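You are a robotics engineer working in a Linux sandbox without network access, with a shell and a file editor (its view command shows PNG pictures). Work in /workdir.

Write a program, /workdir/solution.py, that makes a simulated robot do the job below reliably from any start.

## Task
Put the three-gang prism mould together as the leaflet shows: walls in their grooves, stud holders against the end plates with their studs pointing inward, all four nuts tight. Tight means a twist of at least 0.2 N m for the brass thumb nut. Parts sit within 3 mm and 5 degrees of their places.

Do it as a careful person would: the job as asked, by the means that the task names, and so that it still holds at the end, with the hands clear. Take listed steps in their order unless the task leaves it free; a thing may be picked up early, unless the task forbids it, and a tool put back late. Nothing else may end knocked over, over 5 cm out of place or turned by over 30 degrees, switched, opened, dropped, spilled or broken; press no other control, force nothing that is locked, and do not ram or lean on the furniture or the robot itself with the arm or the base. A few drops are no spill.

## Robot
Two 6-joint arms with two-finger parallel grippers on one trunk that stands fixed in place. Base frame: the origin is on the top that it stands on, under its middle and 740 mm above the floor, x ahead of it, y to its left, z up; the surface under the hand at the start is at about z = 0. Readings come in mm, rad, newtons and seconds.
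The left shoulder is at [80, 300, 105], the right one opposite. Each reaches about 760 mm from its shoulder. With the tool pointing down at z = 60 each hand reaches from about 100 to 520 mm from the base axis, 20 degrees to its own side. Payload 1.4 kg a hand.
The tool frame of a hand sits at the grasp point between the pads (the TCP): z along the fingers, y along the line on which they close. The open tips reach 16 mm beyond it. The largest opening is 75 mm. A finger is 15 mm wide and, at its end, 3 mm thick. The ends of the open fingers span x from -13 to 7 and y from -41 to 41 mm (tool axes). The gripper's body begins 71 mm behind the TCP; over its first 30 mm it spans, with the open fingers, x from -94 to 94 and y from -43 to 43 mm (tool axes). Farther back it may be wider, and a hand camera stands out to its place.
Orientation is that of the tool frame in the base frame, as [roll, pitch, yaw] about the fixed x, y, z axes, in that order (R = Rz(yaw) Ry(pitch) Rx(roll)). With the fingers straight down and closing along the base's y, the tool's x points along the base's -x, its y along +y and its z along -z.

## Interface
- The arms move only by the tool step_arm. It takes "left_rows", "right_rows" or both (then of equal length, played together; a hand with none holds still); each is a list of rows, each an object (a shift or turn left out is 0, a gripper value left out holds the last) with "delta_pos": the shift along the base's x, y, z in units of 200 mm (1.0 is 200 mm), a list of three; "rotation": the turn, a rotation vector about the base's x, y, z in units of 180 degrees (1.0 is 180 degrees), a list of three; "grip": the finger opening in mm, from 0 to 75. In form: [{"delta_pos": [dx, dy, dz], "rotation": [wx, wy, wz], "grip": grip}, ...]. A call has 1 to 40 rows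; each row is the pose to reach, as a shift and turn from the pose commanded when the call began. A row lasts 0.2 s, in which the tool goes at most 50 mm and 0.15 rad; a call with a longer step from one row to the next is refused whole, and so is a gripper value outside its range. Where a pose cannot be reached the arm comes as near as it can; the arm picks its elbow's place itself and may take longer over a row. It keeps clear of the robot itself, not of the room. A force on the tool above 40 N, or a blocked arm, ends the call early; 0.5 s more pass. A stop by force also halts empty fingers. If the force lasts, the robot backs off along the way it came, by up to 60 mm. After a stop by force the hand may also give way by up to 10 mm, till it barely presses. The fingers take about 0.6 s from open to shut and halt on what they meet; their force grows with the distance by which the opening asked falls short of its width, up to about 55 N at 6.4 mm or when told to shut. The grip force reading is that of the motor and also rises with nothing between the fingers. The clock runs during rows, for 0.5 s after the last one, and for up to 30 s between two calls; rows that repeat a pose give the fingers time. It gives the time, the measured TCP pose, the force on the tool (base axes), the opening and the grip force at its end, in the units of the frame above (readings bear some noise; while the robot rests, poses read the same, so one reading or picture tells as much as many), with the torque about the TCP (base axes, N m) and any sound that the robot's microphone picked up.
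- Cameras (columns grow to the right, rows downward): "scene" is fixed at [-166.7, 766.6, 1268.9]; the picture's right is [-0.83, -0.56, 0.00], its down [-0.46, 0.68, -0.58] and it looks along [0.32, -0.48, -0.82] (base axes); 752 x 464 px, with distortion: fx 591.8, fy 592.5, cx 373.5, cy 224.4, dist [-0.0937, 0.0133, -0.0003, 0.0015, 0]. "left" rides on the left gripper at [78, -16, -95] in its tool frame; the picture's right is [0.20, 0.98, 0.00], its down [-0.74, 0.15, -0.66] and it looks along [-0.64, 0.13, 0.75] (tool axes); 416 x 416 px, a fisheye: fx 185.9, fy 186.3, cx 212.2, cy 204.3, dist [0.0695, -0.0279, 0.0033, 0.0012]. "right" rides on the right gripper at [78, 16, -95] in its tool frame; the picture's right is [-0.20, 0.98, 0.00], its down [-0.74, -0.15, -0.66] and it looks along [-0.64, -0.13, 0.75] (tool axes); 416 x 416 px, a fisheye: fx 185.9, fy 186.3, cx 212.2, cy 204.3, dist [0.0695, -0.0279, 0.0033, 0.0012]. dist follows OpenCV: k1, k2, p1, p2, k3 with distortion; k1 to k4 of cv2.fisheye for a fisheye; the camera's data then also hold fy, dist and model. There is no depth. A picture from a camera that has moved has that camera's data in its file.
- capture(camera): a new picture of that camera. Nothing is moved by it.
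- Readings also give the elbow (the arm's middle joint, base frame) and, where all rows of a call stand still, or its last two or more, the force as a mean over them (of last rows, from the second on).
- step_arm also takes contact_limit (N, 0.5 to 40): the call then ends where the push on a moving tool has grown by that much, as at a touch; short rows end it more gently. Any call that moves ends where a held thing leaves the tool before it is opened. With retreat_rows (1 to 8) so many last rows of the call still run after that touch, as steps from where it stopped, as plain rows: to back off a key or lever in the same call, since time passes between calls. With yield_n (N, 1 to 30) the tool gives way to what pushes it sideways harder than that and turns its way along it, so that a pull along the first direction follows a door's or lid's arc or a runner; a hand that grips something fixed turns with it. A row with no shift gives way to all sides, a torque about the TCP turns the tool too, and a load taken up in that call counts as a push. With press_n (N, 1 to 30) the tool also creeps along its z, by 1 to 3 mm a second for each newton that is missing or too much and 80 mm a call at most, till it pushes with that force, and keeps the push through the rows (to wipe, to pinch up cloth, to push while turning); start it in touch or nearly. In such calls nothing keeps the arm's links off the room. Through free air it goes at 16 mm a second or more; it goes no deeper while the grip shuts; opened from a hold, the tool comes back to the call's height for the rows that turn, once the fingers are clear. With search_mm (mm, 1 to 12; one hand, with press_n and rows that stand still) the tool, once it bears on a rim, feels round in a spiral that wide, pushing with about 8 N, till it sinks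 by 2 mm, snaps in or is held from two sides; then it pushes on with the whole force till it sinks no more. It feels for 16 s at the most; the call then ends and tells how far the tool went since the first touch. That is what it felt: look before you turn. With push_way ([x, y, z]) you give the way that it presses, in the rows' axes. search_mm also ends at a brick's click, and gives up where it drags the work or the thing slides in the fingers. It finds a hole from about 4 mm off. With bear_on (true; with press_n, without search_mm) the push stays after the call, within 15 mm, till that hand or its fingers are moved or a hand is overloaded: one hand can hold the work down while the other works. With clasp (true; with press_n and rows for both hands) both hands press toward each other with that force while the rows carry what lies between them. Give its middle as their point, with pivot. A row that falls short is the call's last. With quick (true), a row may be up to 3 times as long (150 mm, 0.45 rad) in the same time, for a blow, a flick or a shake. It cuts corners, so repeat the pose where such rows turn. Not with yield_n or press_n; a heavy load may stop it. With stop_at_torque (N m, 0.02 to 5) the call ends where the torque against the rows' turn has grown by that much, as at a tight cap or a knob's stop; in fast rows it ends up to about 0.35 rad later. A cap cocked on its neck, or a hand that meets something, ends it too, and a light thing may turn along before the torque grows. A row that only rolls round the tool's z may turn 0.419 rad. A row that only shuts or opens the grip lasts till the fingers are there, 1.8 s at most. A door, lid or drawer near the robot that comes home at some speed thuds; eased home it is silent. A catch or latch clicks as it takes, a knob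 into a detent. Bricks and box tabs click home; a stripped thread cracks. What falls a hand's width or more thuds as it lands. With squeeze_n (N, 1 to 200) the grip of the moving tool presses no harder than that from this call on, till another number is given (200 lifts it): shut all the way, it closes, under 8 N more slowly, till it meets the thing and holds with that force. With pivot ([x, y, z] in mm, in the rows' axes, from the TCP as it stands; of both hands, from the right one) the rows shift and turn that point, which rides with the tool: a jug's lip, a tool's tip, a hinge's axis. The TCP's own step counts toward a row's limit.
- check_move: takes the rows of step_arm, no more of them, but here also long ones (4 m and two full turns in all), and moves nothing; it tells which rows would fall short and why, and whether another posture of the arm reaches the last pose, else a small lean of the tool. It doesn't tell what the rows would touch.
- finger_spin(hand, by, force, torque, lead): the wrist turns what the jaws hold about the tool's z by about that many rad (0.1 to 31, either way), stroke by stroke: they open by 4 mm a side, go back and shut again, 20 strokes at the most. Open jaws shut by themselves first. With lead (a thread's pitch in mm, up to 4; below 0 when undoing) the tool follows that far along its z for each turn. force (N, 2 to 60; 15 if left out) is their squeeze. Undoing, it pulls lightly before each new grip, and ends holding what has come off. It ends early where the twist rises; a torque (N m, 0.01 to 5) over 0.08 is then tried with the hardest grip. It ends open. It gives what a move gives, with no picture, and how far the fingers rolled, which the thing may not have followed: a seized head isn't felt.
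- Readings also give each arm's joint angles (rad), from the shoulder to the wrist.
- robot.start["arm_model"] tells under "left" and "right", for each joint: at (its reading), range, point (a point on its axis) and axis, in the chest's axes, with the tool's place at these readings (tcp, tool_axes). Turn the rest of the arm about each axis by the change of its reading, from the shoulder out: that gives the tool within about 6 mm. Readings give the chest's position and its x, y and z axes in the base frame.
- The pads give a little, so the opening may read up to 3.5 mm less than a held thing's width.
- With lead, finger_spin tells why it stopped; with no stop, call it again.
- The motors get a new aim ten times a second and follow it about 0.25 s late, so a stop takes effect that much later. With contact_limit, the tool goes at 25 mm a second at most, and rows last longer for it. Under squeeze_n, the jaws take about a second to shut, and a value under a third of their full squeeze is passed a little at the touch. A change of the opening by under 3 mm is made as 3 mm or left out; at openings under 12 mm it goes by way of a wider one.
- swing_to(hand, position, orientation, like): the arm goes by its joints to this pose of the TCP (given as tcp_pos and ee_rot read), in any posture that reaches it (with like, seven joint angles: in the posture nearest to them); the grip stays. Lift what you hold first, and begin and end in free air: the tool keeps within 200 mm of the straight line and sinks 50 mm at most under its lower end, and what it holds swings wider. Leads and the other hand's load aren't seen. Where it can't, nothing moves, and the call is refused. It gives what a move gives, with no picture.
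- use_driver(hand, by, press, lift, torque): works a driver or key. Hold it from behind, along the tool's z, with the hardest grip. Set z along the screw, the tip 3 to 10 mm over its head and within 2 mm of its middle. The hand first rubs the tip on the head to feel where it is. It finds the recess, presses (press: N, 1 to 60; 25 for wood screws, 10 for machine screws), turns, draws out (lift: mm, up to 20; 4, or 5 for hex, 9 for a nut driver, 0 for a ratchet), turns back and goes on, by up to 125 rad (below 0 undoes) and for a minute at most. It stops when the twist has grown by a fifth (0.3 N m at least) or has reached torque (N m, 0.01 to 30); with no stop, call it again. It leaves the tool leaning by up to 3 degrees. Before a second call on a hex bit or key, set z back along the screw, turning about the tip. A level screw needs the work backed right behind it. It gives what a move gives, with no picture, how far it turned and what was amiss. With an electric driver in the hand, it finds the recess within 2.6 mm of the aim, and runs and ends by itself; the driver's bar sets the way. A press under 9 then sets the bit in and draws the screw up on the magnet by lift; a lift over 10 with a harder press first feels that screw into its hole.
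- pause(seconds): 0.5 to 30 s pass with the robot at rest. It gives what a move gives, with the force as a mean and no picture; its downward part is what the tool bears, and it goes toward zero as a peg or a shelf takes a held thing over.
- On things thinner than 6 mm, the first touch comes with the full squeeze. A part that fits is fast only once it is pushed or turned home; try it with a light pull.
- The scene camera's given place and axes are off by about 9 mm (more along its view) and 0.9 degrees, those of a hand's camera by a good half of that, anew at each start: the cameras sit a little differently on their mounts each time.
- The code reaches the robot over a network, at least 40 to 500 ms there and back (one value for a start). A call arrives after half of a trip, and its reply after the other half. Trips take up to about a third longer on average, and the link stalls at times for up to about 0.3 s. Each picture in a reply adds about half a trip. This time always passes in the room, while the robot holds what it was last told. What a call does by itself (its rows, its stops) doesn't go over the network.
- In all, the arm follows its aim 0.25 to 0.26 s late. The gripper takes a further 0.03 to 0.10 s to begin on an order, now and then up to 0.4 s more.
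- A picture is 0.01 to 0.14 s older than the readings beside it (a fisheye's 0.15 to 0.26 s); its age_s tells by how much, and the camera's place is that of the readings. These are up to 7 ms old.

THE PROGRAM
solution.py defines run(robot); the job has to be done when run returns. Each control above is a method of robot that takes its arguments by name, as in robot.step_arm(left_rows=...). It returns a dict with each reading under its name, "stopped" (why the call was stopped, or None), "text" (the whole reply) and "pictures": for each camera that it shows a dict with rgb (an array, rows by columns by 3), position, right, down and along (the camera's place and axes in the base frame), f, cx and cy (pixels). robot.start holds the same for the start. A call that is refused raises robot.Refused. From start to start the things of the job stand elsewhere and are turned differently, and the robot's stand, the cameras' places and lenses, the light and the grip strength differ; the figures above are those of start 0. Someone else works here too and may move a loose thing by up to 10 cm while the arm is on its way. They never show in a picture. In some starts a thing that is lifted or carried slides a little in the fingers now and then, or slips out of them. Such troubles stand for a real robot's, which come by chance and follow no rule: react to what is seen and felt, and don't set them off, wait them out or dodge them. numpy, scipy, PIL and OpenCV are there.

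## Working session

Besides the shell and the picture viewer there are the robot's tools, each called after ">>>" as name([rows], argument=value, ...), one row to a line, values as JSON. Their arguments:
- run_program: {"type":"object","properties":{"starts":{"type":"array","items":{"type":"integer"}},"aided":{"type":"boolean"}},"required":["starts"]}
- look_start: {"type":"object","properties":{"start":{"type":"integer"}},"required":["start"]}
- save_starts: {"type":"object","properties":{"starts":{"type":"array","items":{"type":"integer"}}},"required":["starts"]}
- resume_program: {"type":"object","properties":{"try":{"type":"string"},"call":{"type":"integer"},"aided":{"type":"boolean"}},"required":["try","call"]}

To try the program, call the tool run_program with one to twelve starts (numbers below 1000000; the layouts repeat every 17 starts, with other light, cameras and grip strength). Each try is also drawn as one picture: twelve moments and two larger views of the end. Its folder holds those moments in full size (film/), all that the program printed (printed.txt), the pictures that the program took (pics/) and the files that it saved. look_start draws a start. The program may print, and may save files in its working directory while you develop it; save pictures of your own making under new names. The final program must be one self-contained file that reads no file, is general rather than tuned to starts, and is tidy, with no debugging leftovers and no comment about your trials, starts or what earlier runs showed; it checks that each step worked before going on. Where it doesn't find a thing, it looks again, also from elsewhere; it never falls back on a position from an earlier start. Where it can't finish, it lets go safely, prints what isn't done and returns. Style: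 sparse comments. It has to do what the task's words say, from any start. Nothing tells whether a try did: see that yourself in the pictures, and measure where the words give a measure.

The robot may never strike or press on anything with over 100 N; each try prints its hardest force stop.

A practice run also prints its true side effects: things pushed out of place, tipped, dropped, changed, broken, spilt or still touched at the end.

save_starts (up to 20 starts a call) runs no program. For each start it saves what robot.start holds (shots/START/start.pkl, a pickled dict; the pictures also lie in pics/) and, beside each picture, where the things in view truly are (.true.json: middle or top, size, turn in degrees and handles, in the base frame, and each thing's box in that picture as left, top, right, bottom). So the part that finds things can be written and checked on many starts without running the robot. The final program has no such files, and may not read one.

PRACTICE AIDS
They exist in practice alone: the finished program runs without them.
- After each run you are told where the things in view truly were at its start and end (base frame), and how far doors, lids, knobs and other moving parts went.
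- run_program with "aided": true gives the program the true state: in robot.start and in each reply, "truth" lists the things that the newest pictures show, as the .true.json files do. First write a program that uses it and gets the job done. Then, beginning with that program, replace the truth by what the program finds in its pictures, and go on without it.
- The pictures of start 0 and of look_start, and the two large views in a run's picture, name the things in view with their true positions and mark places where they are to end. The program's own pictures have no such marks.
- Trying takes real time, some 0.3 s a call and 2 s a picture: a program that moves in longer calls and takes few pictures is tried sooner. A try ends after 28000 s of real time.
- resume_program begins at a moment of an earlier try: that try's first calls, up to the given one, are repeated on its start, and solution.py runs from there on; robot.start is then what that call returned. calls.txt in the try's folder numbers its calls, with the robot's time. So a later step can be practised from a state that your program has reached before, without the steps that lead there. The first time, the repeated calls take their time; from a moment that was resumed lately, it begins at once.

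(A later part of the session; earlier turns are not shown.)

View /workdir/tmp/a.png

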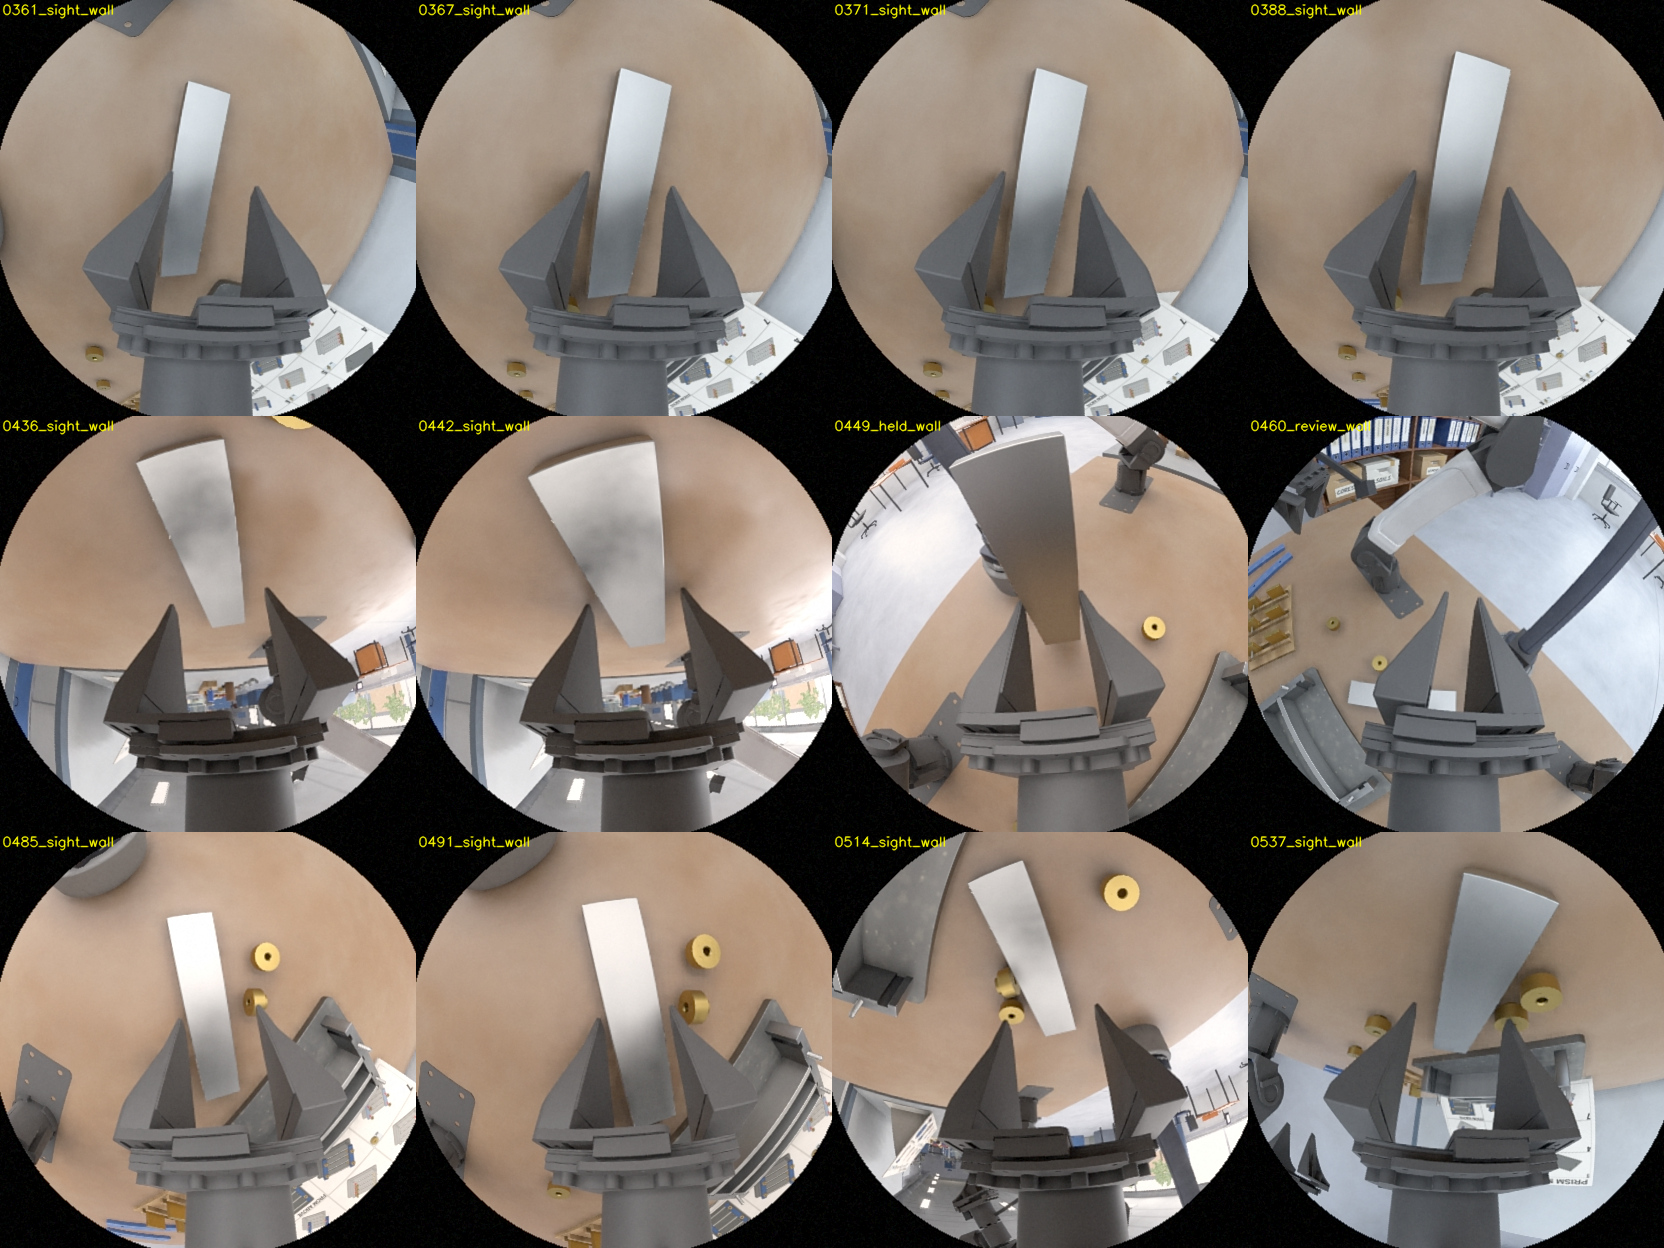

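```bash
cd /workdir; cat src/b_shapes.py; sed -n 1,60p dev/hooks.py
```

```text
# ---------------------------------------------------------------- shapes of the parts (mm)

PLATE, HEIGHT, BAR = 10.0, 40.0, 10.0
STUD_X, STUD_Y, STUD_TOP = 95.0, 50.0, 68.0
GROOVES = (-75.0, -25.0, 25.0, 75.0)
BAYS = (-50.0, 0.0, 50.0)


class Shape:
    """Edge samples for fitting to pictures, and boxes that stand for the solid."""

    def __init__(self, spacing=3.0):
        self.spacing = spacing
        self.samples = np.zeros((0, 4, 3))
        self.tags = np.zeros(0, "U8")
        self.weights = np.zeros(0)
        self.rods = []
        self.boxes = np.zeros((0, 2, 3))

    def add(self, tag, weight, *columns):
        rows = np.stack(np.broadcast_arrays(*columns), 1).astype(float)
        self.weights = np.r_[self.weights, [weight] * len(rows)]
        self.samples = np.concatenate([self.samples, rows])
        self.tags = np.concatenate([self.tags, [tag] * len(rows)])

    def edge(self, a, b, face, other, tag):
        a, b = np.array(a, float), np.array(b, float)
        length = np.linalg.norm(b - a)
        n = max(1, int(round((length - 2) / self.spacing)))
        t = 0.5 + (np.arange(n) - (n - 1) / 2) * max(length - 2, 0) / n / length
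        bevel = 0.15 * (face + other) * (tag != "finger")
        self.add(tag, np.clip(np.sqrt(20 / n), 0.5, 2), a + t[:, None] * (b - a) - bevel, unit(b - a), face, other)

    def ring(self, centre, radius, face, tag, outward=True):
        n = max(10, int(2 * np.pi * radius / self.spacing))
        u = unit(np.cross(face, (0.3, 0.5, 0.7)))
        radial = axis_turns(face, np.arange(n) * 2 * np.pi / n) @ u
        self.add(tag, 1 if outward else 2, centre + radius * radial, np.cross(face, radial), face, radial if outward else face)

    def prism(self, outline, low, high):
        """An upright prism over a counter-clockwise outline."""
        corners = np.c_[np.array(outline, float), np.zeros(len(outline))]
        along = unit(np.roll(corners, -1, 0) - corners)
        sides = np.cross(along, Z)
        for i, a in enumerate(corners):
            b = corners[(i + 1) % len(corners)]
            self.edge(a + high * Z, b + high * Z, Z, sides[i], "top")
            self.edge(a + low * Z, b + low * Z, -Z, sides[i], "foot")
            if np.cross(along[i - 1], along[i])[2] > 0.9:
                self.edge(a + low * Z, a + high * Z, sides[i - 1], sides[i], "upright")

    def box(self, low, high):
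        self.boxes = np.concatenate([self.boxes, [[low, high]]])

    def block(self, x, y, low, high):
        self.prism([(-x, -y), (x, -y), (x, y), (-x, y)], low, high)
        self.box((-x, -y, low), (x, y, high))

    def rod(self, a, b, radius, tag="rod"):
        self.rods.append((np.array(a, float), np.array(b, float), radius, tag))

    def edges_from(self, eye):
        """Points, tangents, tags and weights of the edges that face an eye given in the shape's frame."""
        P, tangent, face, other = np.moveaxis(self.samples, 1, 0)
        sight = unit(eye - P)
        facing = np.maximum(np.sum(face * sight, 1), np.sum(other * sight, 1))
        weights = self.weights * np.clip(facing / 0.3, 0, 1) * np.where(self.tags == "foot", 0.6, 1)
        parts = [[column[facing > 0.05] for column in (P, tangent, self.tags, weights)]]
        for a, b, radius, tag in self.rods:
            axis = unit(b - a)
            out = (eye - a) - axis * ((eye - a) @ axis)
            c = radius / max(np.linalg.norm(out), radius * 1.001)
            n = max(2, int(np.linalg.norm(b - a) / self.spacing))
            line = a + ((np.arange(n) + 0.5) / n)[:, None] * (b - a)
            for s in (-1, 1):
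                rim = radius * (c * unit(out) + s * np.sqrt(1 - c * c) * np.cross(axis, unit(out)))
                parts.append((line + rim, np.tile(axis, (n, 1)), np.array([tag] * n), np.full(n, min(1, 1.5 * np.sqrt(1 - c * c)))))
        return [np.concatenate(column) for column in zip(*parts)]


def rounded(x, y, radius):
    return [((x - radius) * sx + radius * np.cos(a), (y - radius) * sy + radius * np.sin(a))
            for k, (sx, sy) in enumerate([(1, 1), (-1, 1), (-1, -1), (1, -1)])
            for a in (k + np.linspace(0, 1, 4)) * np.pi / 2]


def make_shapes():
    """Every long part lies along its x; a part's origin is the middle of its foot."""
    base = Shape(4.0)
    base.prism(rounded(125, 100, 8), 0, PLATE)
    base.box((-123, -98, 0), (123, 98, PLATE))
    for x in (-STUD_X, STUD_X):
        for y in (-STUD_Y, STUD_Y):
            base.rod((x, y, PLATE + 1), (x, y, STUD_TOP - 2), 3.0)
            base.box((x - 2, y - 2, PLATE), (x + 2, y + 2, STUD_TOP))

    end = Shape()
    notches = [c for g in GROOVES[::-1] for c in ((g + 5.5, 7), (g + 5.5, 3), (g - 5.5, 3), (g - 5.5, 7))]
    end.prism([(-88, -7), (88, -7), (88, 7)] + notches + [(-88, 7)], 0, HEIGHT)
    end.box((-88, -7, 0), (88, 3, HEIGHT))
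    limits = [-88] + [g + s for g in GROOVES for s in (-5.5, 5.5)] + [88]
    for a, b in zip(limits[::2], limits[1::2]):
        end.box((a, 2, 0), (b, 7, HEIGHT))

    bar = Shape()
    bar.block(88, 15, 0, BAR)
    for x in (-STUD_Y, STUD_Y):
        end.ring(np.array((x, 0, HEIGHT)), 3.3, Z, "hole", outward=False)
        bar.ring(np.array((x, 0, BAR)), 3.3, Z, "hole", outward=False)

    wall = Shape()
    wall.block(91.5, 5, 0, HEIGHT)

    holder = Shape(2.0)
    holder.block(19.5, 4, 0, 39)
    holder.rod((0, 5, 19.5), (0, 18, 19.5), 3.0)
    holder.box((-2, 4, 17.5), (2, 19, 21.5))

    nut = Shape(2.0)
    nut.ring(16 * Z, 13, Z, "top")
    nut.ring(5.3 * Z, 13, -Z, "foot")
    nut.ring(16 * Z, 2.9, Z, "hole", outward=False)
    nut.rod(6 * Z, 15 * Z, 13, "upright")
    nut.box((-11.5, -5.5, 0), (11.5, 5.5, 16))
    nut.box((-5.5, -11.5, 0), (5.5, 11.5, 16))
    nut.box((-9, -9, 0), (9, 9, 16))

    rack = Shape(4.0)
    rack.block(64, 90, 0, 8)
    for slot in (-60, 0, 60):
        for y in (slot - 7.5, slot + 7.5):
            rack.prism([(-60, y - 3), (60, y - 3), (60, y + 3), (-60, y + 3)], 8, 16)
            rack.box((-60, y - 3, 8), (60, y + 3, 16))

    leaflet = Shape(10.0)
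    leaflet.block(210, 150, -3, 0)
    leaflet.box((-210, -150, -90), (210, 150, 0))
    leaflet.box((-210, -90, -175), (210, 30, 0))
    return dict(base=base, end=end, wall=wall, holder=holder, bar=bar, nut=nut, rack=rack, leaflet=leaflet)


SHAPES = make_shapes()
BARE_HOLDER = Shape()
BARE_HOLDER.box(*SHAPES["holder"].boxes[0])


def blocked(points, eye, boxes):
    """Which points the boxes hide from the eye."""
    d = (eye - points)[:, None]
    d = np.where(np.abs(d) < 1e-9, 1e-9, d)
    a = (boxes[:, 0] + 0.25 - points[:, None]) / d
    b = (boxes[:, 1] - 0.25 - points[:, None]) / d
    enter, leave = np.minimum(a, b).max(-1), np.maximum(a, b).min(-1)
    return ((enter < leave) & (leave > 0) & (enter < 1)).any(1)


# The hand, in the tool's frame. A finger's points are (x, thickness from its pad, z).
FINGER_OUTLINE = [(-46.6, 1.7, -30.6), (-16.8, 0, 4), (-5.1, 0, 16.4), (4.8, 0, 16.4),
                  (6.2, 2.1, 16.4), (6.2, 7.1, -11.3), (6.6, 23.1, -50.8)]
FINGER_HULLS = [[(x, t, z) for x, z, thick in levels for t in (0, thick)] for levels in (
    [(6.5, 16.5, 2.3), (-5.2, 16.5, 2.3), (-17, 4, 4), (6.5, -11.3, 7.3), (-30, -11.3, 6)],
    [(6.5, -11.3, 7.3), (-30, -11.3, 6), (7, -51, 25), (7, -72, 25), (-68, -58, 20), (-68, -72, 20)])]
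RAIL = [(x, y, z) for x in (-94, 4) for y in (-45, 45) for z in (-58, -95)]


def finger_points(points, side, opening):
    points = np.array(points, float)
    return np.c_[points[:, 0], side * (points[:, 1] + opening / 2), points[:, 2]]


def finger_shape(opening):
    shape = Shape(2.0)
    for side in (-1, 1):
        corners = finger_points(FINGER_OUTLINE, side, opening)
        for a, b in zip(corners, corners[1:]):
            shape.edge(a, b, X, X, "finger")
    return shape
# development hooks: logging, annotated pictures, checkpoints
import os, pickle, time, re
cv2.setNumThreads(1)
np.set_printoptions(precision=2, suppress=True, linewidth=200, legacy='1.25')
DEV = dict(calls=0, t=0.0, n=0, t0=time.time(), trace=[])
def fmt(a): return '%.2f' % a if isinstance(a, (float, np.floating)) else str(a)
def log(*a):
    if a[0] == 'TROUBLE':
        DEV['troubles'] = DEV.get('troubles', 0) + 1
        if DEV['troubles'] > DEV.get('patience', 14): raise RuntimeError('too many troubles: %s' % a[1])
    with open('log.txt', 'a') as f: print('[%d %.0fs]' % (DEV['calls'], DEV['t']), *map(fmt, a), file=f)
def pack(view):
    d = {k: v for k, v in vars(view).items() if k not in ('image', 'fields', 'rgb', 'mask', 'clear', 'cache', 'open', 'colours', 'ridges', 'tints')}
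    d['rgb'] = cv2.imencode('.png', view.rgb)[1]; d['mask'] = cv2.imencode('.png', view.mask)[1]; d['clear'] = cv2.imencode('.png', view.clear)[1]; d['open'] = cv2.imencode('.png', view.open)[1]; return d
def unpack(d):
    v = View.__new__(View); vars(v).update(d); v.rgb = cv2.imdecode(d['rgb'], 1); v.mask = cv2.imdecode(d['mask'], 0); v.clear = cv2.imdecode(d.get('clear', d['mask']), 0); v.hand = d.get('hand', []); v.open = cv2.imdecode(d.get('open', d['mask']), 0)
    return v
def show(tag, view, *fits, parts=(), **extra):
    os.makedirs('dbg', exist_ok=True); DEV['n'] += 1
    name = 'dbg/%04d_%s' % (DEV['calls'], tag.replace(' ', '_'))
    while os.path.exists(name + '.jpg'): name += '+'
    im = up(view.rgb, 2)
    for f in fits:
        for k, e in enumerate(f.edges):
            if e.view is view: draw_fit(im, f, 2, k)
    draw_parts(im, view, list(parts), 2)
    label(im, name[4:] + ' ' + ' '.join('%.2f/%d' % (f.support, f.seen) for f in fits))
    cv2.imwrite(name + '.jpg', im, [cv2.IMWRITE_JPEG_QUALITY, 88])
    pickle.dump(dict(view=pack(view), fits=[dict(f.args, nudge=f.nudge) for f in fits], **extra), open(name + '.pkl', 'wb'))
_fit_init = Fit.__init__
def _init(self, views, parts, spread, pivot, others=(), **kw):
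    _fit_init(self, views, parts, spread, pivot, others, **kw)
    name = lambda s: next((k for k, v in SHAPES.items() if v is s), None)
    self.args = dict(parts=[(name(s), T) for s, T in parts], spread=spread, pivot=pivot, others=[(name(s), T) for s, T in others], kw=kw)
Fit.__init__ = _init
class Spy:
    def __init__(s, robot): s._r = robot; s.start = robot.start; s.Refused = robot.Refused
    def __getattr__(s, k):
        f = getattr(s._r, k)
        def call(**kw):
            o = f(**kw); DEV['calls'] += 1; DEV['t'] = o.get('t', DEV['t'])
            if o.get('truth'): DEV['truth'] = o['truth']
            if o.get('stopped'): log('STOPPED', o['stopped'])
            extra = [l for l in o.get('text', '').split('\n') if l and not re.match(r'(t:|left_|right_|chest |left joints|right joints|truth|picture|\[image)', l)]
            if extra and k != 'capture': log('TEXT', ' | '.join(extra)[:600])
            return o
        return call
def checkpoint(job, views=False):
    r = job.robot; job.robot = None
    for a in job.arms: a.robot = None
    import copy
    state = dict(calls=DEV['calls'], arms=[{k: v for k, v in vars(a).items() if k not in ('chain', 'part', 'reply', 'view')} for a in job.arms],
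                 holds=[job.parts.index(a.part) if a.part else None for a in job.arms],
                 parts=[{k: v for k, v in vars(p).items() if k != 'shape'} for p in job.parts],
                 model=DEV['model'], views=[pack(v) for v in job.views] if views else [], rest={k: v for k, v in vars(job).items() if k not in ('robot', 'arms', 'parts', 'base', 'leaflet', 'sightings', 'views')})
    os.makedirs('ckpt', exist_ok=True); pickle.dump(state, open('ckpt/%d.pkl' % DEV['calls'], 'wb'))
    job.robot = r
    for a in job.arms: a.robot = r
    log('CHECKPOINT', DEV['calls'])
def restore(cls, robot, path):
```

```bash
cd /workdir; cat src/c_view.py src/cc_hunt.py
```

```text
# ---------------------------------------------------------------- pictures and edge fitting

def sample(image, uv):
    flat = uv.reshape(-1, 2).astype(np.float32)
    pad = -len(flat) % 512
    grid = np.concatenate([flat, np.zeros((pad, 2), np.float32)]).reshape(-1, 512, 2)
    values = cv2.remap(image, grid, None, cv2.INTER_LINEAR, borderMode=cv2.BORDER_REPLICATE)
    return values.reshape((-1,) + image.shape[2:])[:len(flat)].reshape(uv.shape[:-1] + image.shape[2:])


class View:
    """A picture with its lens, its pose and a mask of the pixels that show the room."""

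    def __init__(self, picture):
        self.rgb = np.asarray(picture["rgb"])
        self.fisheye = picture.get("model") == "fisheye"
        self.focal = np.array([picture["f"], picture.get("fy", picture["f"])])
        self.centre = np.array([picture["cx"], picture["cy"]])
        self.dist = np.array(picture.get("dist", np.zeros(5)), float)
        u, _, vt = np.linalg.svd(np.stack([picture["right"], picture["down"], picture["along"]], 1))
        self.pose = frame(picture["position"], u @ vt)
        h, w = self.rgb.shape[:2]
        self.mask = np.zeros((h, w), np.uint8)
        self.mask[3:-3, 3:-3] = 1
        if self.fisheye:
            v, u = np.mgrid[:h, :w]
            self.mask &= np.hypot(u - self.centre[0], v - self.centre[1]) < 1.13 * self.focal[0]
        self.clear, self.open, self.hand = self.mask, self.mask, []

    def project(self, P):
        """Pixels of points given in the camera's frame."""
        x, y, z, k = P[..., 0], P[..., 1], P[..., 2], self.dist
        if self.fisheye:
            r = np.hypot(x, y) + 1e-9
            angle = np.minimum(np.arctan2(r, z), 1.6)
            t = angle * angle
            scale = angle * (1 + t * (k[0] + t * (k[1] + t * (k[2] + t * k[3])))) / r
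            return np.stack([x * scale, y * scale], -1) * self.focal + self.centre
        a, b = np.clip(x / np.maximum(z, 1), -1.2, 1.2), np.clip(y / np.maximum(z, 1), -1.2, 1.2)
        t = a * a + b * b
        scale = 1 + t * (k[0] + t * (k[1] + t * k[4]))
        return np.stack([a * scale + 2 * k[2] * a * b + k[3] * (t + 2 * a * a),
                         b * scale + 2 * k[3] * a * b + k[2] * (t + 2 * b * b)], -1) * self.focal + self.centre

    def pixels(self, points):
        return self.project(apply(inv(self.pose), points))

    def rays(self, uv):
        """Unit directions, in the camera's frame, of pixels."""
        uv = np.asarray(uv, float)
        guess = (uv - self.centre) / self.focal
        for _ in range(8):
            r = np.linalg.norm(guess, axis=-1, keepdims=True) + 1e-9
            ray = np.concatenate([guess * np.sin(r) / r, np.cos(r)] if self.fisheye else [guess, np.ones_like(r)], -1)
            guess = guess + (uv - self.project(100 * ray)) / self.focal
        return unit(ray)

    def shows(self, uv, mask):
        h, w = mask.shape
        u, v = np.rint(uv[..., 0]).astype(int), np.rint(uv[..., 1]).astype(int)
        return mask[np.clip(v, 0, h - 1), np.clip(u, 0, w - 1)] > 0

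    def sees(self, points):
        """Which points lie in the picture and not behind the hand."""
        P = apply(inv(self.pose), points)
        uv = self.project(P)
        seen = self.shows(uv, self.mask) & (P[:, 2] > 0)
        for planes in self.hand:
            doubt = np.flatnonzero(seen & ~self.shows(uv, self.clear))
            rate = P[doubt] @ planes[:, :3].T
            t = (1.2 - planes[:, 3]) / np.where(np.abs(rate) < 1e-9, 1e-9, rate)
            enter, leave = np.where(rate < 0, t, 0).max(1), np.where(rate < 0, 1, t).min(1)
            seen[doubt] = enter > np.minimum(leave, 1)
        return seen

    @lru_cache(4)
    def image(self):
        return self.rgb.astype(np.float32)

    @cached_property
    def ridges(self):
        """Thinned edges as vectors at twice their angle."""
        image = cv2.GaussianBlur(self.image(), (0, 0), 0.8)
        gx, gy = [steps(cv2.Sobel(image, -1, dx, 1 - dx, scale=1 / 8), image) for dx in (1, 0)]
        xx, xy, yy = np.sum(gx * gx, -1), np.sum(gx * gy, -1), np.sum(gy * gy, -1)
        level = cv2.blur(image.mean(-1), (9, 9)) / 100 + 0.2
        strength, angle = np.sqrt(np.hypot(xx - yy, 2 * xy) / level), np.arctan2(2 * xy, xx - yy)
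        grid = np.stack(np.meshgrid(*[np.arange(n, dtype=np.float32) for n in strength.shape[::-1]]), -1)
        across = np.stack([np.cos(angle / 2), np.sin(angle / 2)], -1)
        ridge = np.maximum(*[cv2.remap(strength, grid + s * across, None, cv2.INTER_LINEAR) for s in (-1, 1)]) <= strength
        return ((clearness(strength) * ridge * self.mask)[..., None] * np.stack([np.cos(angle), np.sin(angle)], -1)).astype(np.float16)

    @lru_cache(16)
    def field(self, blur):
        return cv2.GaussianBlur(self.ridges.astype(np.float32), (0, 0), blur) * (2.5 * blur)

    @cached_property
    def tints(self):
        r, g, b = np.moveaxis(np.log(cv2.GaussianBlur(self.image(), (0, 0), 0.8) + 6), -1, 0)
        lit = self.mask > 0
        warm, yellow = r - b, g - 0.46 * r - 0.54 * b
        warm, yellow = warm - np.percentile(warm[lit], 15), yellow - np.median(yellow[lit])
        grey, top = ramp(warm, 0.48, 0.22) * ramp(warm, -0.4, -0.2), np.median(np.r_[warm[lit & (warm > 0.3)], 0.6])
        tints = dict(steel=grey, blue=ramp(warm, -0.2, -0.45), brass=ramp(yellow, 0.09, 0.2) * ramp(warm, 0.3, 0.5),
                     wood=ramp(warm - top, 0.03, 0.2), white=grey * ramp(g - np.median(g[lit]), 0.15, 0.45))
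        return {material: np.rint(255 * tint).astype(np.uint8) for material, tint in tints.items()}

    @lru_cache(8)
    def colour(self, material):
        """From 0 to 1, how well each pixel shows this material."""
        return self.tints[material] / np.float32(255)

    def match(self, blur, uv, normal):
        """How well the picture shows edges with these normals at these pixels: about 1 on a clear edge."""
        found = sample(self.field(blur), uv)
        return np.minimum(found[..., 0] * (normal[..., 0] ** 2 - normal[..., 1] ** 2) + found[..., 1] * 2 * normal[..., 0] * normal[..., 1], 1)


def steps(change, colour):
    """A change of colour, weighted so that a change of tint counts more than one of light."""
    light = change.mean(-1, keepdims=True)
    return np.concatenate([light, 1.15 * (change - light * colour / (colour.mean(-1, keepdims=True) + 5))], -1)


def clearness(strength):
    return strength ** 2 / (strength ** 2 + 4.0 ** 2)


class Edges:
    """The edges of some parts as a view should show them, and the steps in colour found across them."""
    STEP = 0.5

    def __init__(self, view, parts, others, pivot):
        eye = view.pose[:3, 3]
        columns = []
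        for shape, T in parts:
            P, tangent, tags, weight = shape.edges_from(apply(inv(T), eye))
            columns.append((apply(T, P), tangent @ T[:3, :3].T, tags, weight))
        P, tangent, tags, weight = [np.concatenate(c) for c in zip(*columns)]
        keep = view.sees(P)
        for shape, T in list(parts) + list(others):
            if len(shape.boxes):
                keep[keep] = ~blocked(apply(inv(T), P[keep]), apply(inv(T), eye), shape.boxes)
        P, tangent, tags = P[keep], tangent[keep], tags[keep]
        uv = view.pixels(P)
        slope = np.stack([view.pixels(P + 0.01 * e) - uv for e in (X, Y, Z)], -1) / 0.01
        along = np.einsum("nij,nj->ni", slope, tangent)
        stretch = np.linalg.norm(along, axis=1)
        along = unit(along)
        normal = along[:, ::-1] * (1, -1)
        self.view, self.points, self.tags, self.uv, self.normal, self.stretch = view, P, tags, uv, normal, stretch
        self.motion = np.concatenate([slope, np.cross((P - pivot)[:, None], slope)], -1)
        self.jacobian = np.einsum("ni,nij->nj", normal, self.motion)
        self.offsets = np.arange(-5, 5.01, self.STEP)
        if not len(P):
            self.strength = np.zeros((0, len(self.offsets)))
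            self.weight = np.zeros(0)
            return
        line = uv[:, None] + self.offsets[:, None] * normal[:, None]
        spread = np.clip(stretch, 0.7, 1.5)[:, None, None] * along[:, None]
        spread[tags == "hole"] *= 0.5
        profile = sum(sample(view.image(), line + s * spread) for s in (-1, 0, 1)) / 3
        profile = cv2.GaussianBlur(profile, (7, 1), 1.0)
        change = steps(np.gradient(profile, self.STEP, axis=1), profile)
        level = np.sqrt(profile.mean(-1).mean(-1, keepdims=True) / 100 + 0.2)
        self.strength = np.linalg.norm(change, axis=-1) / level * view.shows(line, view.mask)
        self.weight = weight[keep] * np.clip(stretch * 1.2, 0.05, 1) * self.apart()

    def apart(self):
        """Low for samples that run too close beside another edge to be told from it."""
        _, near = cKDTree(self.uv).query(self.uv, [k + 1 for k in range(min(14, len(self.uv)))])
        d = self.uv[near] - self.uv[:, None]
        across = np.abs(np.sum(d * self.normal[:, None], -1))
        beside = np.sum(d * d, -1) - across ** 2 < (2.2 * np.maximum(self.stretch, 0.5)[:, None]) ** 2
        beside &= (np.abs(np.sum(self.normal[near] * self.normal[:, None], -1)) > 0.8) & (across > 0.45)
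        nearest = np.where(beside, across, 9).min(1)
        return np.clip((nearest - 1.5) / 2.5, 0.1, 1)

    def peaks(self, count=4):
        """Offsets and strengths of the strongest steps across each sample."""
        s = self.strength
        mid, left, right = s[:, 1:-1], s[:, :-2], s[:, 2:]
        height = np.where((mid >= left) & (mid > right) & (left > 0) & (right > 0), mid, 0)
        place = self.offsets[1:-1] + self.STEP * 0.5 * (left - right) / np.minimum(left - 2 * mid + right, -1e-6)
        best = np.argsort(-height, 1)[:, :count]
        return np.take_along_axis(place, best, 1), np.take_along_axis(height, best, 1)


def search(edges, spread, rng):
    """Distinct nudges from a normal prior, best first, that lay the edges on those of their pictures."""
    n = spread.shape[1]
    total = sum(e.weight.sum() for e in edges)
    picks = [(e, rng.choice(len(e.uv), 1 + int(160 * e.weight.sum() / total), p=e.weight / e.weight.sum())) for e in edges if len(e.uv)]
    J = np.concatenate([e.jacobian[i] for e, i in picks]) @ spread
    metric = J.T @ J / len(J)

    def score(tries, blur):
        found = [e.view.match(blur, e.uv[i] + (tries @ (e.motion[i] @ spread).reshape(-1, n).T).reshape(len(tries), -1, 2), e.normal[i])
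                 for e, i in picks]
        return np.concatenate(found, 1).mean(1) - 0.005 * np.sum(tries * tries, 1)

    size = np.sqrt(np.trace(metric))
    blurs = [b for b in (6.0, 3.5, 2.0) if b < size / 2.2] + [1.2, 1.2, 1.2]
    kept = rng.normal(size=(int(np.clip(150 * size, 400, 2500)), n)) * 1.2
    kept = kept[np.argsort(-score(kept, blurs[0]))[:40]]
    for blur, count in zip(blurs, np.geomspace(36, 12, len(blurs)).astype(int)):
        stride = np.linalg.cholesky(np.linalg.inv(metric * n / (1.3 * blur) ** 2 + 3 * np.eye(n)))
        tries = kept[:, None] + (rng.normal(size=(len(kept), 24, n)) * np.linspace(0, 1.5, 24)[:, None]) @ stride.T
        scores = score(tries.reshape(-1, n), blur).reshape(len(kept), -1)
        kept = tries[np.arange(len(kept)), scores.argmax(1)][np.argsort(-scores.max(1))[:count]]
    distinct = []
    for u in kept:
        if all((u - v) @ metric @ (u - v) > 1.0 for v in distinct):
            distinct.append(u)
    return [spread @ u for u in distinct]


class Fit:
    """Moves parts as one body, within a prior given as a 6 x n square root of a covariance, onto a picture's edges."""

    def __init__(self, views, parts, spread, pivot, others=(), seek=3):
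        self.pivot, self.spread = np.array(pivot, float), spread
        self.look = lambda: [Edges(v, [(s, self.moved(T)) for s, T in parts], others, self.pivot + self.nudge[:3]) for v in views]
        self.nudge = np.zeros(6)
        self.support = self.seen = 0.0
        self.merit = -1.0
        self.info = np.zeros((6, 6))
        self.edges = self.look()
        if sum(len(e.uv) for e in self.edges) < 8:
            return
        best = dict(vars(self))
        for self.nudge in search(self.edges, spread, np.random.default_rng(0))[:seek] if seek else [self.nudge]:
            if self.settle() and self.merit > best["merit"]:
                best = dict(vars(self))
            if best["support"] > 0.9:
                break
        vars(self).update(best)

    def settle(self):
        for widths in ((1.6, 1.3, 1.1), (1.0, 0.8, 0.7)):
            self.edges = self.look()
            if sum(len(e.uv) for e in self.edges) < 8:
                return False
            self.refine(widths)
        return True

    def moved(self, T):
        centre = frame(self.pivot)
        return nudged(centre, self.nudge) @ inv(centre) @ T

    def refine(self, widths):
        edges = [e for e in self.edges if len(e.uv)]
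        J = np.concatenate([e.jacobian for e in edges])
        weight = np.concatenate([e.weight for e in edges])
        place, height = [np.concatenate(c) for c in zip(*[e.peaks() for e in edges])]
        rows, step = np.arange(len(J)), np.zeros(6)
        A = J @ self.spread
        now = np.linalg.lstsq(self.spread, self.nudge, rcond=None)[0]
        for width in np.repeat(widths, 2):
            miss = place - (J @ step)[:, None]
            trust = clearness(height) / (1 + (miss / width) ** 2) ** 2
            best = np.argmax(trust * (0.5 + height / (height.max(1, keepdims=True) + 1e-6)), 1)
            w = weight * trust[rows, best] / 0.8 ** 2
            u = np.linalg.solve(A.T @ (w[:, None] * A) + np.eye(len(now)), A.T @ (w * place[rows, best]) - now)
            step = self.spread @ u
        self.nudge = np.r_[self.nudge[:3] + step[:3], rotvec(rot(step[3:]) @ rot(self.nudge[3:]))]
        self.info = J.T @ (w[:, None] * J)
        self.miss = miss[rows, best]
        self.hit = (np.abs(self.miss) < 1.0) * np.clip(height[rows, best] / 2.0 - 0.5, 0, 1)
        self.tags = np.concatenate([e.tags for e in edges])
        self.points = np.concatenate([e.points for e in edges])
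        self.weight = weight
        self.seen = weight.sum()
        self.support = weight @ self.hit / self.seen
        self.merit = weight @ (self.hit * clearness(height[rows, best]) * (1 - self.miss ** 2 / 2)) / self.seen - 0.005 * np.sum((now + u) ** 2)


def prior(shift, turn):
    """Independent standard deviations in mm and degrees, each one number or three."""
    sigma = np.r_[np.ones(3) * shift, np.ones(3) * turn * DEG]
    return np.diag(sigma)[:, sigma > 0]


def about(spread, pivot, other):
    """A prior about one pivot as one about another."""
    return np.vstack([spread[:3] + np.cross(spread[3:].T, np.subtract(other, pivot)).T, spread[3:]])


def joined(*spreads):
    """The prior of the sum of independent nudges."""
    values, vectors = np.linalg.eigh(sum(s @ s.T for s in spreads))
    return (vectors * np.sqrt(np.maximum(values, 0)))[:, values > 1e-10]


def mask_hand(view, mount, opening):
    """Takes the hand's own fingers and body out of the view's mask, and notes how far off they are."""
    hulls = [finger_points(h, side, opening) for h in FINGER_HULLS for side in (-1, 1)] + [np.array(RAIL, float)]
    hulls.append(np.array([(x, y, z) for x in (-75, -12) for y in (-30, 30) for z in (-90, -200)], float))
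    hidden = np.zeros_like(view.mask)
    for corners in hulls:
        corners = apply(inv(mount), corners)
        t = np.linspace(0, 1, 4)[:, None, None, None]
        uv = view.project((corners[:, None] * t + corners * (1 - t)).reshape(-1, 3))
        cv2.fillConvexPoly(hidden, cv2.convexHull(np.rint(uv).astype(np.int32)), 1)
        view.hand.append(ConvexHull(corners).equations)
    view.clear = view.mask & (1 - cv2.dilate(hidden, cv2.getStructuringElement(cv2.MORPH_ELLIPSE, (7, 7))))


# ---------------------------------------------------------------- looking for parts all over a picture

COLOURS = dict(base="steel", end="steel", wall="steel", holder="brass", nut="brass", bar="blue", rack="wood", leaflet="white")
COUNTS = dict(rack=1, end=2, wall=4, holder=6, bar=2, nut=4)
# Turns about its x (degrees) in which a part can lie on a flat top, the usual one first.
RESTS = dict(base=(0,), rack=(0,), leaflet=(60,), end=(0, 90, -90), wall=(0, 90), bar=(0, 90), holder=(0, 90, -48), nut=(0, 90))


def middle_of(kind):
    return np.array((0, 0, SHAPES[kind].boxes[0, 1, 2] / 2))


def corners_of(kind):
    return np.array([c for box in SHAPES[kind].boxes for c in product(*box.T)])


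def tinted(kind, T):
    """For a batch of poses, points that show the part's own colour: steel mirrors the table on all but its upper face."""
    shape, middle = SHAPES[kind], middle_of(kind)
    points = 0.65 * (shape.samples[np.linspace(0, len(shape.samples) - 1, 24).astype(int), 0] - middle)
    if kind in ("end", "wall"):
        up = T[..., None, 2, :3]
        points = np.where(np.abs(up) == np.abs(up).max(-1, keepdims=True), np.sign(up) * (90, 5, HEIGHT / 2), points * (1.3, 0.5, 1))
    return apply(T, middle + points)


def rivals(kind, T):
    """The kinds and poses that look much like this one."""
    centre = frame(middle_of(kind))
    flips = [T, T @ centre @ frame(turn=Z * np.pi) @ inv(centre)]
    if kind in ("end", "wall"):
        return [("wall", T)] + [("end", flip) for flip in flips]
    return [(kind, flip) for flip in flips[:2 if kind == "holder" and abs(T[2, 1]) < 0.4 else 1]]


def hidden(points, view, things):
    """Which points these things hide from the view."""
    return np.any([blocked(apply(inv(T), points), apply(inv(T), view.pose[:3, 3]), shape.boxes) for shape, T in things]
                  + [np.zeros(len(points), bool)], 0)


def share(view, material, points, covers, unseen=1.0):
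    """How far those of the points that are in sight show this material."""
    points = points[view.sees(points) & ~hidden(points, view, covers)]
    return sample(view.colour(material), view.pixels(points)).mean() if len(points) > 1 else unseen


def blot(view, mask, centres, radii):
    """Clears from the mask what these balls cover."""
    P = apply(inv(view.pose), centres)
    distance = np.linalg.norm(P, axis=1)
    for uv, radius, far, ahead in zip(view.project(P), np.broadcast_to(radii, len(P)), distance, P[:, 2] > 0):
        if ahead and far > 1.3 * radius:
            cv2.circle(mask, tuple(int(c) for c in uv), int(1.05 * view.focal[0] * np.arcsin(radius / far) + 1), 0, -1)
    return mask


class Hunt:
    """Searches one view for the poses of one kind of part. A state is x, y, lift, yaw, pitch and roll of the part's middle."""

    def __init__(self, view, kind, floor, rng):
        self.view, self.kind, self.floor, self.rng = view, kind, floor, rng
        shape, self.middle = SHAPES[kind], middle_of(kind)
        picks = np.searchsorted(np.cumsum(shape.weights), (np.arange(90) + 0.5) / 90 * shape.weights.sum())
        self.samples = shape.samples[picks].astype(np.float32)
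        self.corners = shape.samples[:, 0][ConvexHull(shape.samples[:, 0]).vertices] - self.middle
        self.corners = np.vstack([self.corners] + [rod[1] - self.middle for rod in shape.rods])
        self.size = np.linalg.norm(self.corners, axis=1).max()
        self.colour = view.colour(COLOURS[kind])

    def poses(self, states):
        x, y, lift, yaw, pitch, roll = states.T
        T = np.tile(np.eye(4), (len(states), 1, 1))
        T[:, :3, :3] = axis_turns(Z, yaw) @ axis_turns(Y, pitch) @ axis_turns(X, roll)
        z = self.floor(states[:, :2]) + np.abs(lift) - (T[:, 2, :3] @ self.corners.T).min(1)
        T[:, :3, 3] = np.c_[x, y, z] - T[:, :3, :3] @ self.middle
        return T

    def score(self, states, blur):
        view = self.view
        T = self.poses(states)
        M = (inv(view.pose) @ T).astype(np.float32)
        P = apply(M, self.samples[:, 0])
        tangent, face, other = [self.samples[:, i] @ np.swapaxes(M[:, :3, :3], 1, 2) for i in (1, 2, 3)]
        sight, uv = -unit(P), view.project(P)
        along = view.project(P + tangent) - uv
        weight = np.clip(np.maximum(np.sum(face * sight, -1), np.sum(other * sight, -1)) / 0.3, 0, 1)
        weight *= np.minimum(np.linalg.norm(along, axis=-1) * np.linalg.norm(P, axis=-1) / view.focal[0], 1) * np.where(face @ view.pose[2, :3] < -0.5, 0.4, 1)
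        seen = view.shows(uv, view.open)
        edges = np.sum(weight * seen * view.match(blur, uv, unit(along)[..., ::-1] * (1, -1)), 1) / (np.sum(weight * (0.4 + 0.6 * seen), 1) + 1)
        uv = view.pixels(tinted(self.kind, T))
        seen = view.shows(uv, view.open)
        colour = np.sum(seen * sample(cv2.GaussianBlur(self.colour, (0, 0), blur / 2), uv), 1) / np.sum(0.4 + 0.6 * seen, 1)
        return (edges + 0.15) * (0.25 + colour)

    def seeds(self, count, fresh, rests, wobble):
        """Random states under pixels of the part's colour."""
        view, rng = self.view, self.rng
        chance = self.colour * fresh
        chance = (chance / (cv2.blur(self.colour, (31, 31)) + 0.05) if self.size < 100 else chance).ravel().astype(float)
        if chance.sum() < 5:
            return np.zeros((0, 6))
        v, u = np.unravel_index(rng.choice(len(chance), count, p=chance / chance.sum()), fresh.shape)
        states = np.zeros((count, 6))
        states[:, 3] = rng.uniform(-np.pi, np.pi, count)
        states[:, [2, 4, 5]] = rng.normal(size=(count, 3)) * wobble
        states[:, 5] += rng.choice(RESTS[self.kind][:rests], count) * DEG
        rays, eye = view.rays(np.c_[u, v]) @ view.pose[:3, :3].T, view.pose[:3, 3]
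        under = lambda z: (eye + rays * ((z - eye[2]) / np.minimum(rays[:, 2], -0.01))[:, None])[:, :2]
        states[:, :2] = under(20)
        height = tinted(self.kind, self.poses(states))[np.arange(count), rng.integers(0, 24, count), 2]
        states[:, :2] = under(height if self.size < 100 else apply(self.poses(states), self.middle)[:, 2])
        if self.kind == "leaflet":
            states[:, 3] = np.arctan2(states[:, 1], states[:, 0]) - np.pi / 2 + rng.normal(0, 0.3, count)
        ahead, aside = (220, 330) if self.kind == "base" else (420, 400) if self.kind == "leaflet" else (600, 800)
        return states[(rays[:, 2] < -0.1) & (np.abs(states[:, 0] - 360) < ahead) & (np.abs(states[:, 1]) < aside)]

    def best(self, states, scores, count, apart):
        """The best states, no two of them alike."""
        order = np.argsort(-scores)[:12 * count]
        marks = apply(self.poses(states[order]), [self.middle, self.middle + self.size * X, self.middle + self.size * Z / 3])
        free, kept = np.ones(len(order), bool), []
        while free.any() and len(kept) < count:
            i = np.argmax(free)
            kept.append(order[i])
            free &= np.linalg.norm(marks - marks[i], axis=-1).max(1) > apart
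        return states[kept], scores[kept]

    def run(self, fresh, rests=1, wobble=(0, 0, 0), count=2500):
        """Likely poses with their scores, in the first so many rests, give or take a wobble in lift, pitch and roll."""
        states = self.seeds(count, fresh, rests, wobble)
        if not len(states):
            return []
        pixel = np.median(np.linalg.norm(np.c_[states[:, :2], 0 * states[:, 0]] - self.view.pose[:3, 3], axis=1)) / self.view.focal[0]
        blurs = [b for b in (8.0, 4.0) if b * pixel < self.size / 6] + [2.5, 2.5, 1.5, 1.5, 1.2]
        free = np.r_[1, 1, wobble[0] / 10, 1.5 / self.size, np.sign(wobble[1:]) / (self.size, np.ptp(self.corners[:, 1:], axis=0).max() / 2)]
        scores = self.score(states, blurs[0])
        for blur, keep in zip(blurs, np.geomspace(50, 14, len(blurs)).astype(int)):
            states, _ = self.best(states, scores, keep, 0.5 * self.size)
            steps = self.rng.normal(size=(len(states), 20, 6)) * free * blur * pixel * np.linspace(0, 1.3, 20)[:, None]
            slide = self.rng.normal(size=steps.shape[:2]) * np.linspace(0, 0.03 * blur * self.size, 20)
            steps[..., :2] += slide[..., None] * np.c_[np.cos(states[:, 3]), np.sin(states[:, 3])][:, None]
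            tries = states[:, None] + steps
            scores = self.score(tries.reshape(-1, 6), blur).reshape(len(states), -1)
            states, scores = tries[np.arange(len(states)), scores.argmax(1)], scores.max(1)
        states, scores = self.best(states, scores, 12, 0.25 * self.size)
        return list(zip(scores, self.poses(states)))
```

```bash
cd /workdir; sed -n 60,120p dev/hooks.py; grep -nE "^ ?(45[0-7])\b" runs/044_start74/calls.txt | cut -c1-260; head -3 runs/044_start74/calls.txt | cut -c1-200; python3 - <<'E'
import cv2, numpy as np
ims=[cv2.imread(f'/workdir/runs/044_start74/dbg/{n}_sight_wall.jpg')[60:660,240:620] for n in ('0361','0367','0388','0485')]
cv2.imwrite('/workdir/tmp/a.png', cv2.resize(np.hstack(ims),None,fx=1.3,fy=1.3))
E
```

```text
def restore(cls, robot, path):
    st = pickle.load(open(path, 'rb')); robot.start = dict(robot.start, **st['model']); DEV['model'] = st['model']
    job = cls(robot); DEV['calls'] = st['calls']; job.unseen = []; vars(job).update(st['rest']); job.views = [unpack(d) for d in st.get('views', [])]
    for d in st['parts']:
        p = Part(d['kind'], d['pose']); vars(p).update(d); job.parts.append(p)
    job.base = [p for p in job.parts if p.kind == 'base'][0]; job.leaflet = [p for p in job.parts if p.kind == 'leaflet'][0]
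    for a, d, h in zip(job.arms, st['arms'], st['holds']):
        vars(a).update(d); a.robot = robot; a.view = View(pickle.load(open('/workdir/shots/0/start.pkl', 'rb'))['pictures'][a.name]); mask_hand(a.view, a.mount, 75); a.part = None if h is None else job.parts[h]; a.fence[2:] = job.fixtures[1:]
    for p in job.parts:
        if hasattr(p, 'tight'): p.fast = p.tight or p.kind == 'holder' and p.seat is not None; del p.tight
    return job
def remember(robot): DEV['model'] = {k: v for k, v in robot.start.items() if k not in ('pictures', 'truth', 'text')}
def truth_world(job, things):
    for k, T, t in truth_parts(things):
        if k == 'base' and T[1, 0] < 0: T = T @ frame(turn=Z * np.pi)
        job.parts.append(Part(k, T))
    job.base = [p for p in job.parts if p.kind == 'base'][0]
    job.parts.append(Part('leaflet', job.base.pose @ frame((0, -125, 0), Z * np.pi) @ frame(turn=X * 60 * DEG) @ frame((0, 150, 0))))

def resume(cls, robot, run, call):
    b = restore(cls, Spy(robot), '/workdir/runs/%s/ckpt/%d.pkl' % (run, call))
    for a in b.arms: a.note(robot.start)
    return b
def refit(path, k=0, **kw):
    d = pickle.load(open(path, 'rb')); v = unpack(d['view']); f = d['fits'][k]; S = lambda l: [(SHAPES[n], T) for n, T in l]
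    return v, Fit([v], S(f['parts']), f['spread'], f['pivot'], S(f['others']), **dict(f['kw'], **kw)), d
def offline(cls, run, call):
    class R: start = pickle.load(open('/workdir/shots/0/start.pkl', 'rb')); Refused = Exception
    globals()['log'] = lambda *a: print(*map(fmt, a))
    return restore(cls, R(), '/workdir/runs/%s/ckpt/%d.pkl' % (run, call))
450:450 1030.4 s step_arm
451:451 1031.9 s step_arm
452:452 1034.6 s step_arm
453:453 1035.7 s swing_to
454:454 1037.1 s step_arm
455:455 1040.0 s step_arm
456:456 1046.1 s step_arm
457:457 1048.4 s step_arm
1 2.6 s step_arm
2 3.0 s capture
3 6.1 s step_arm
```

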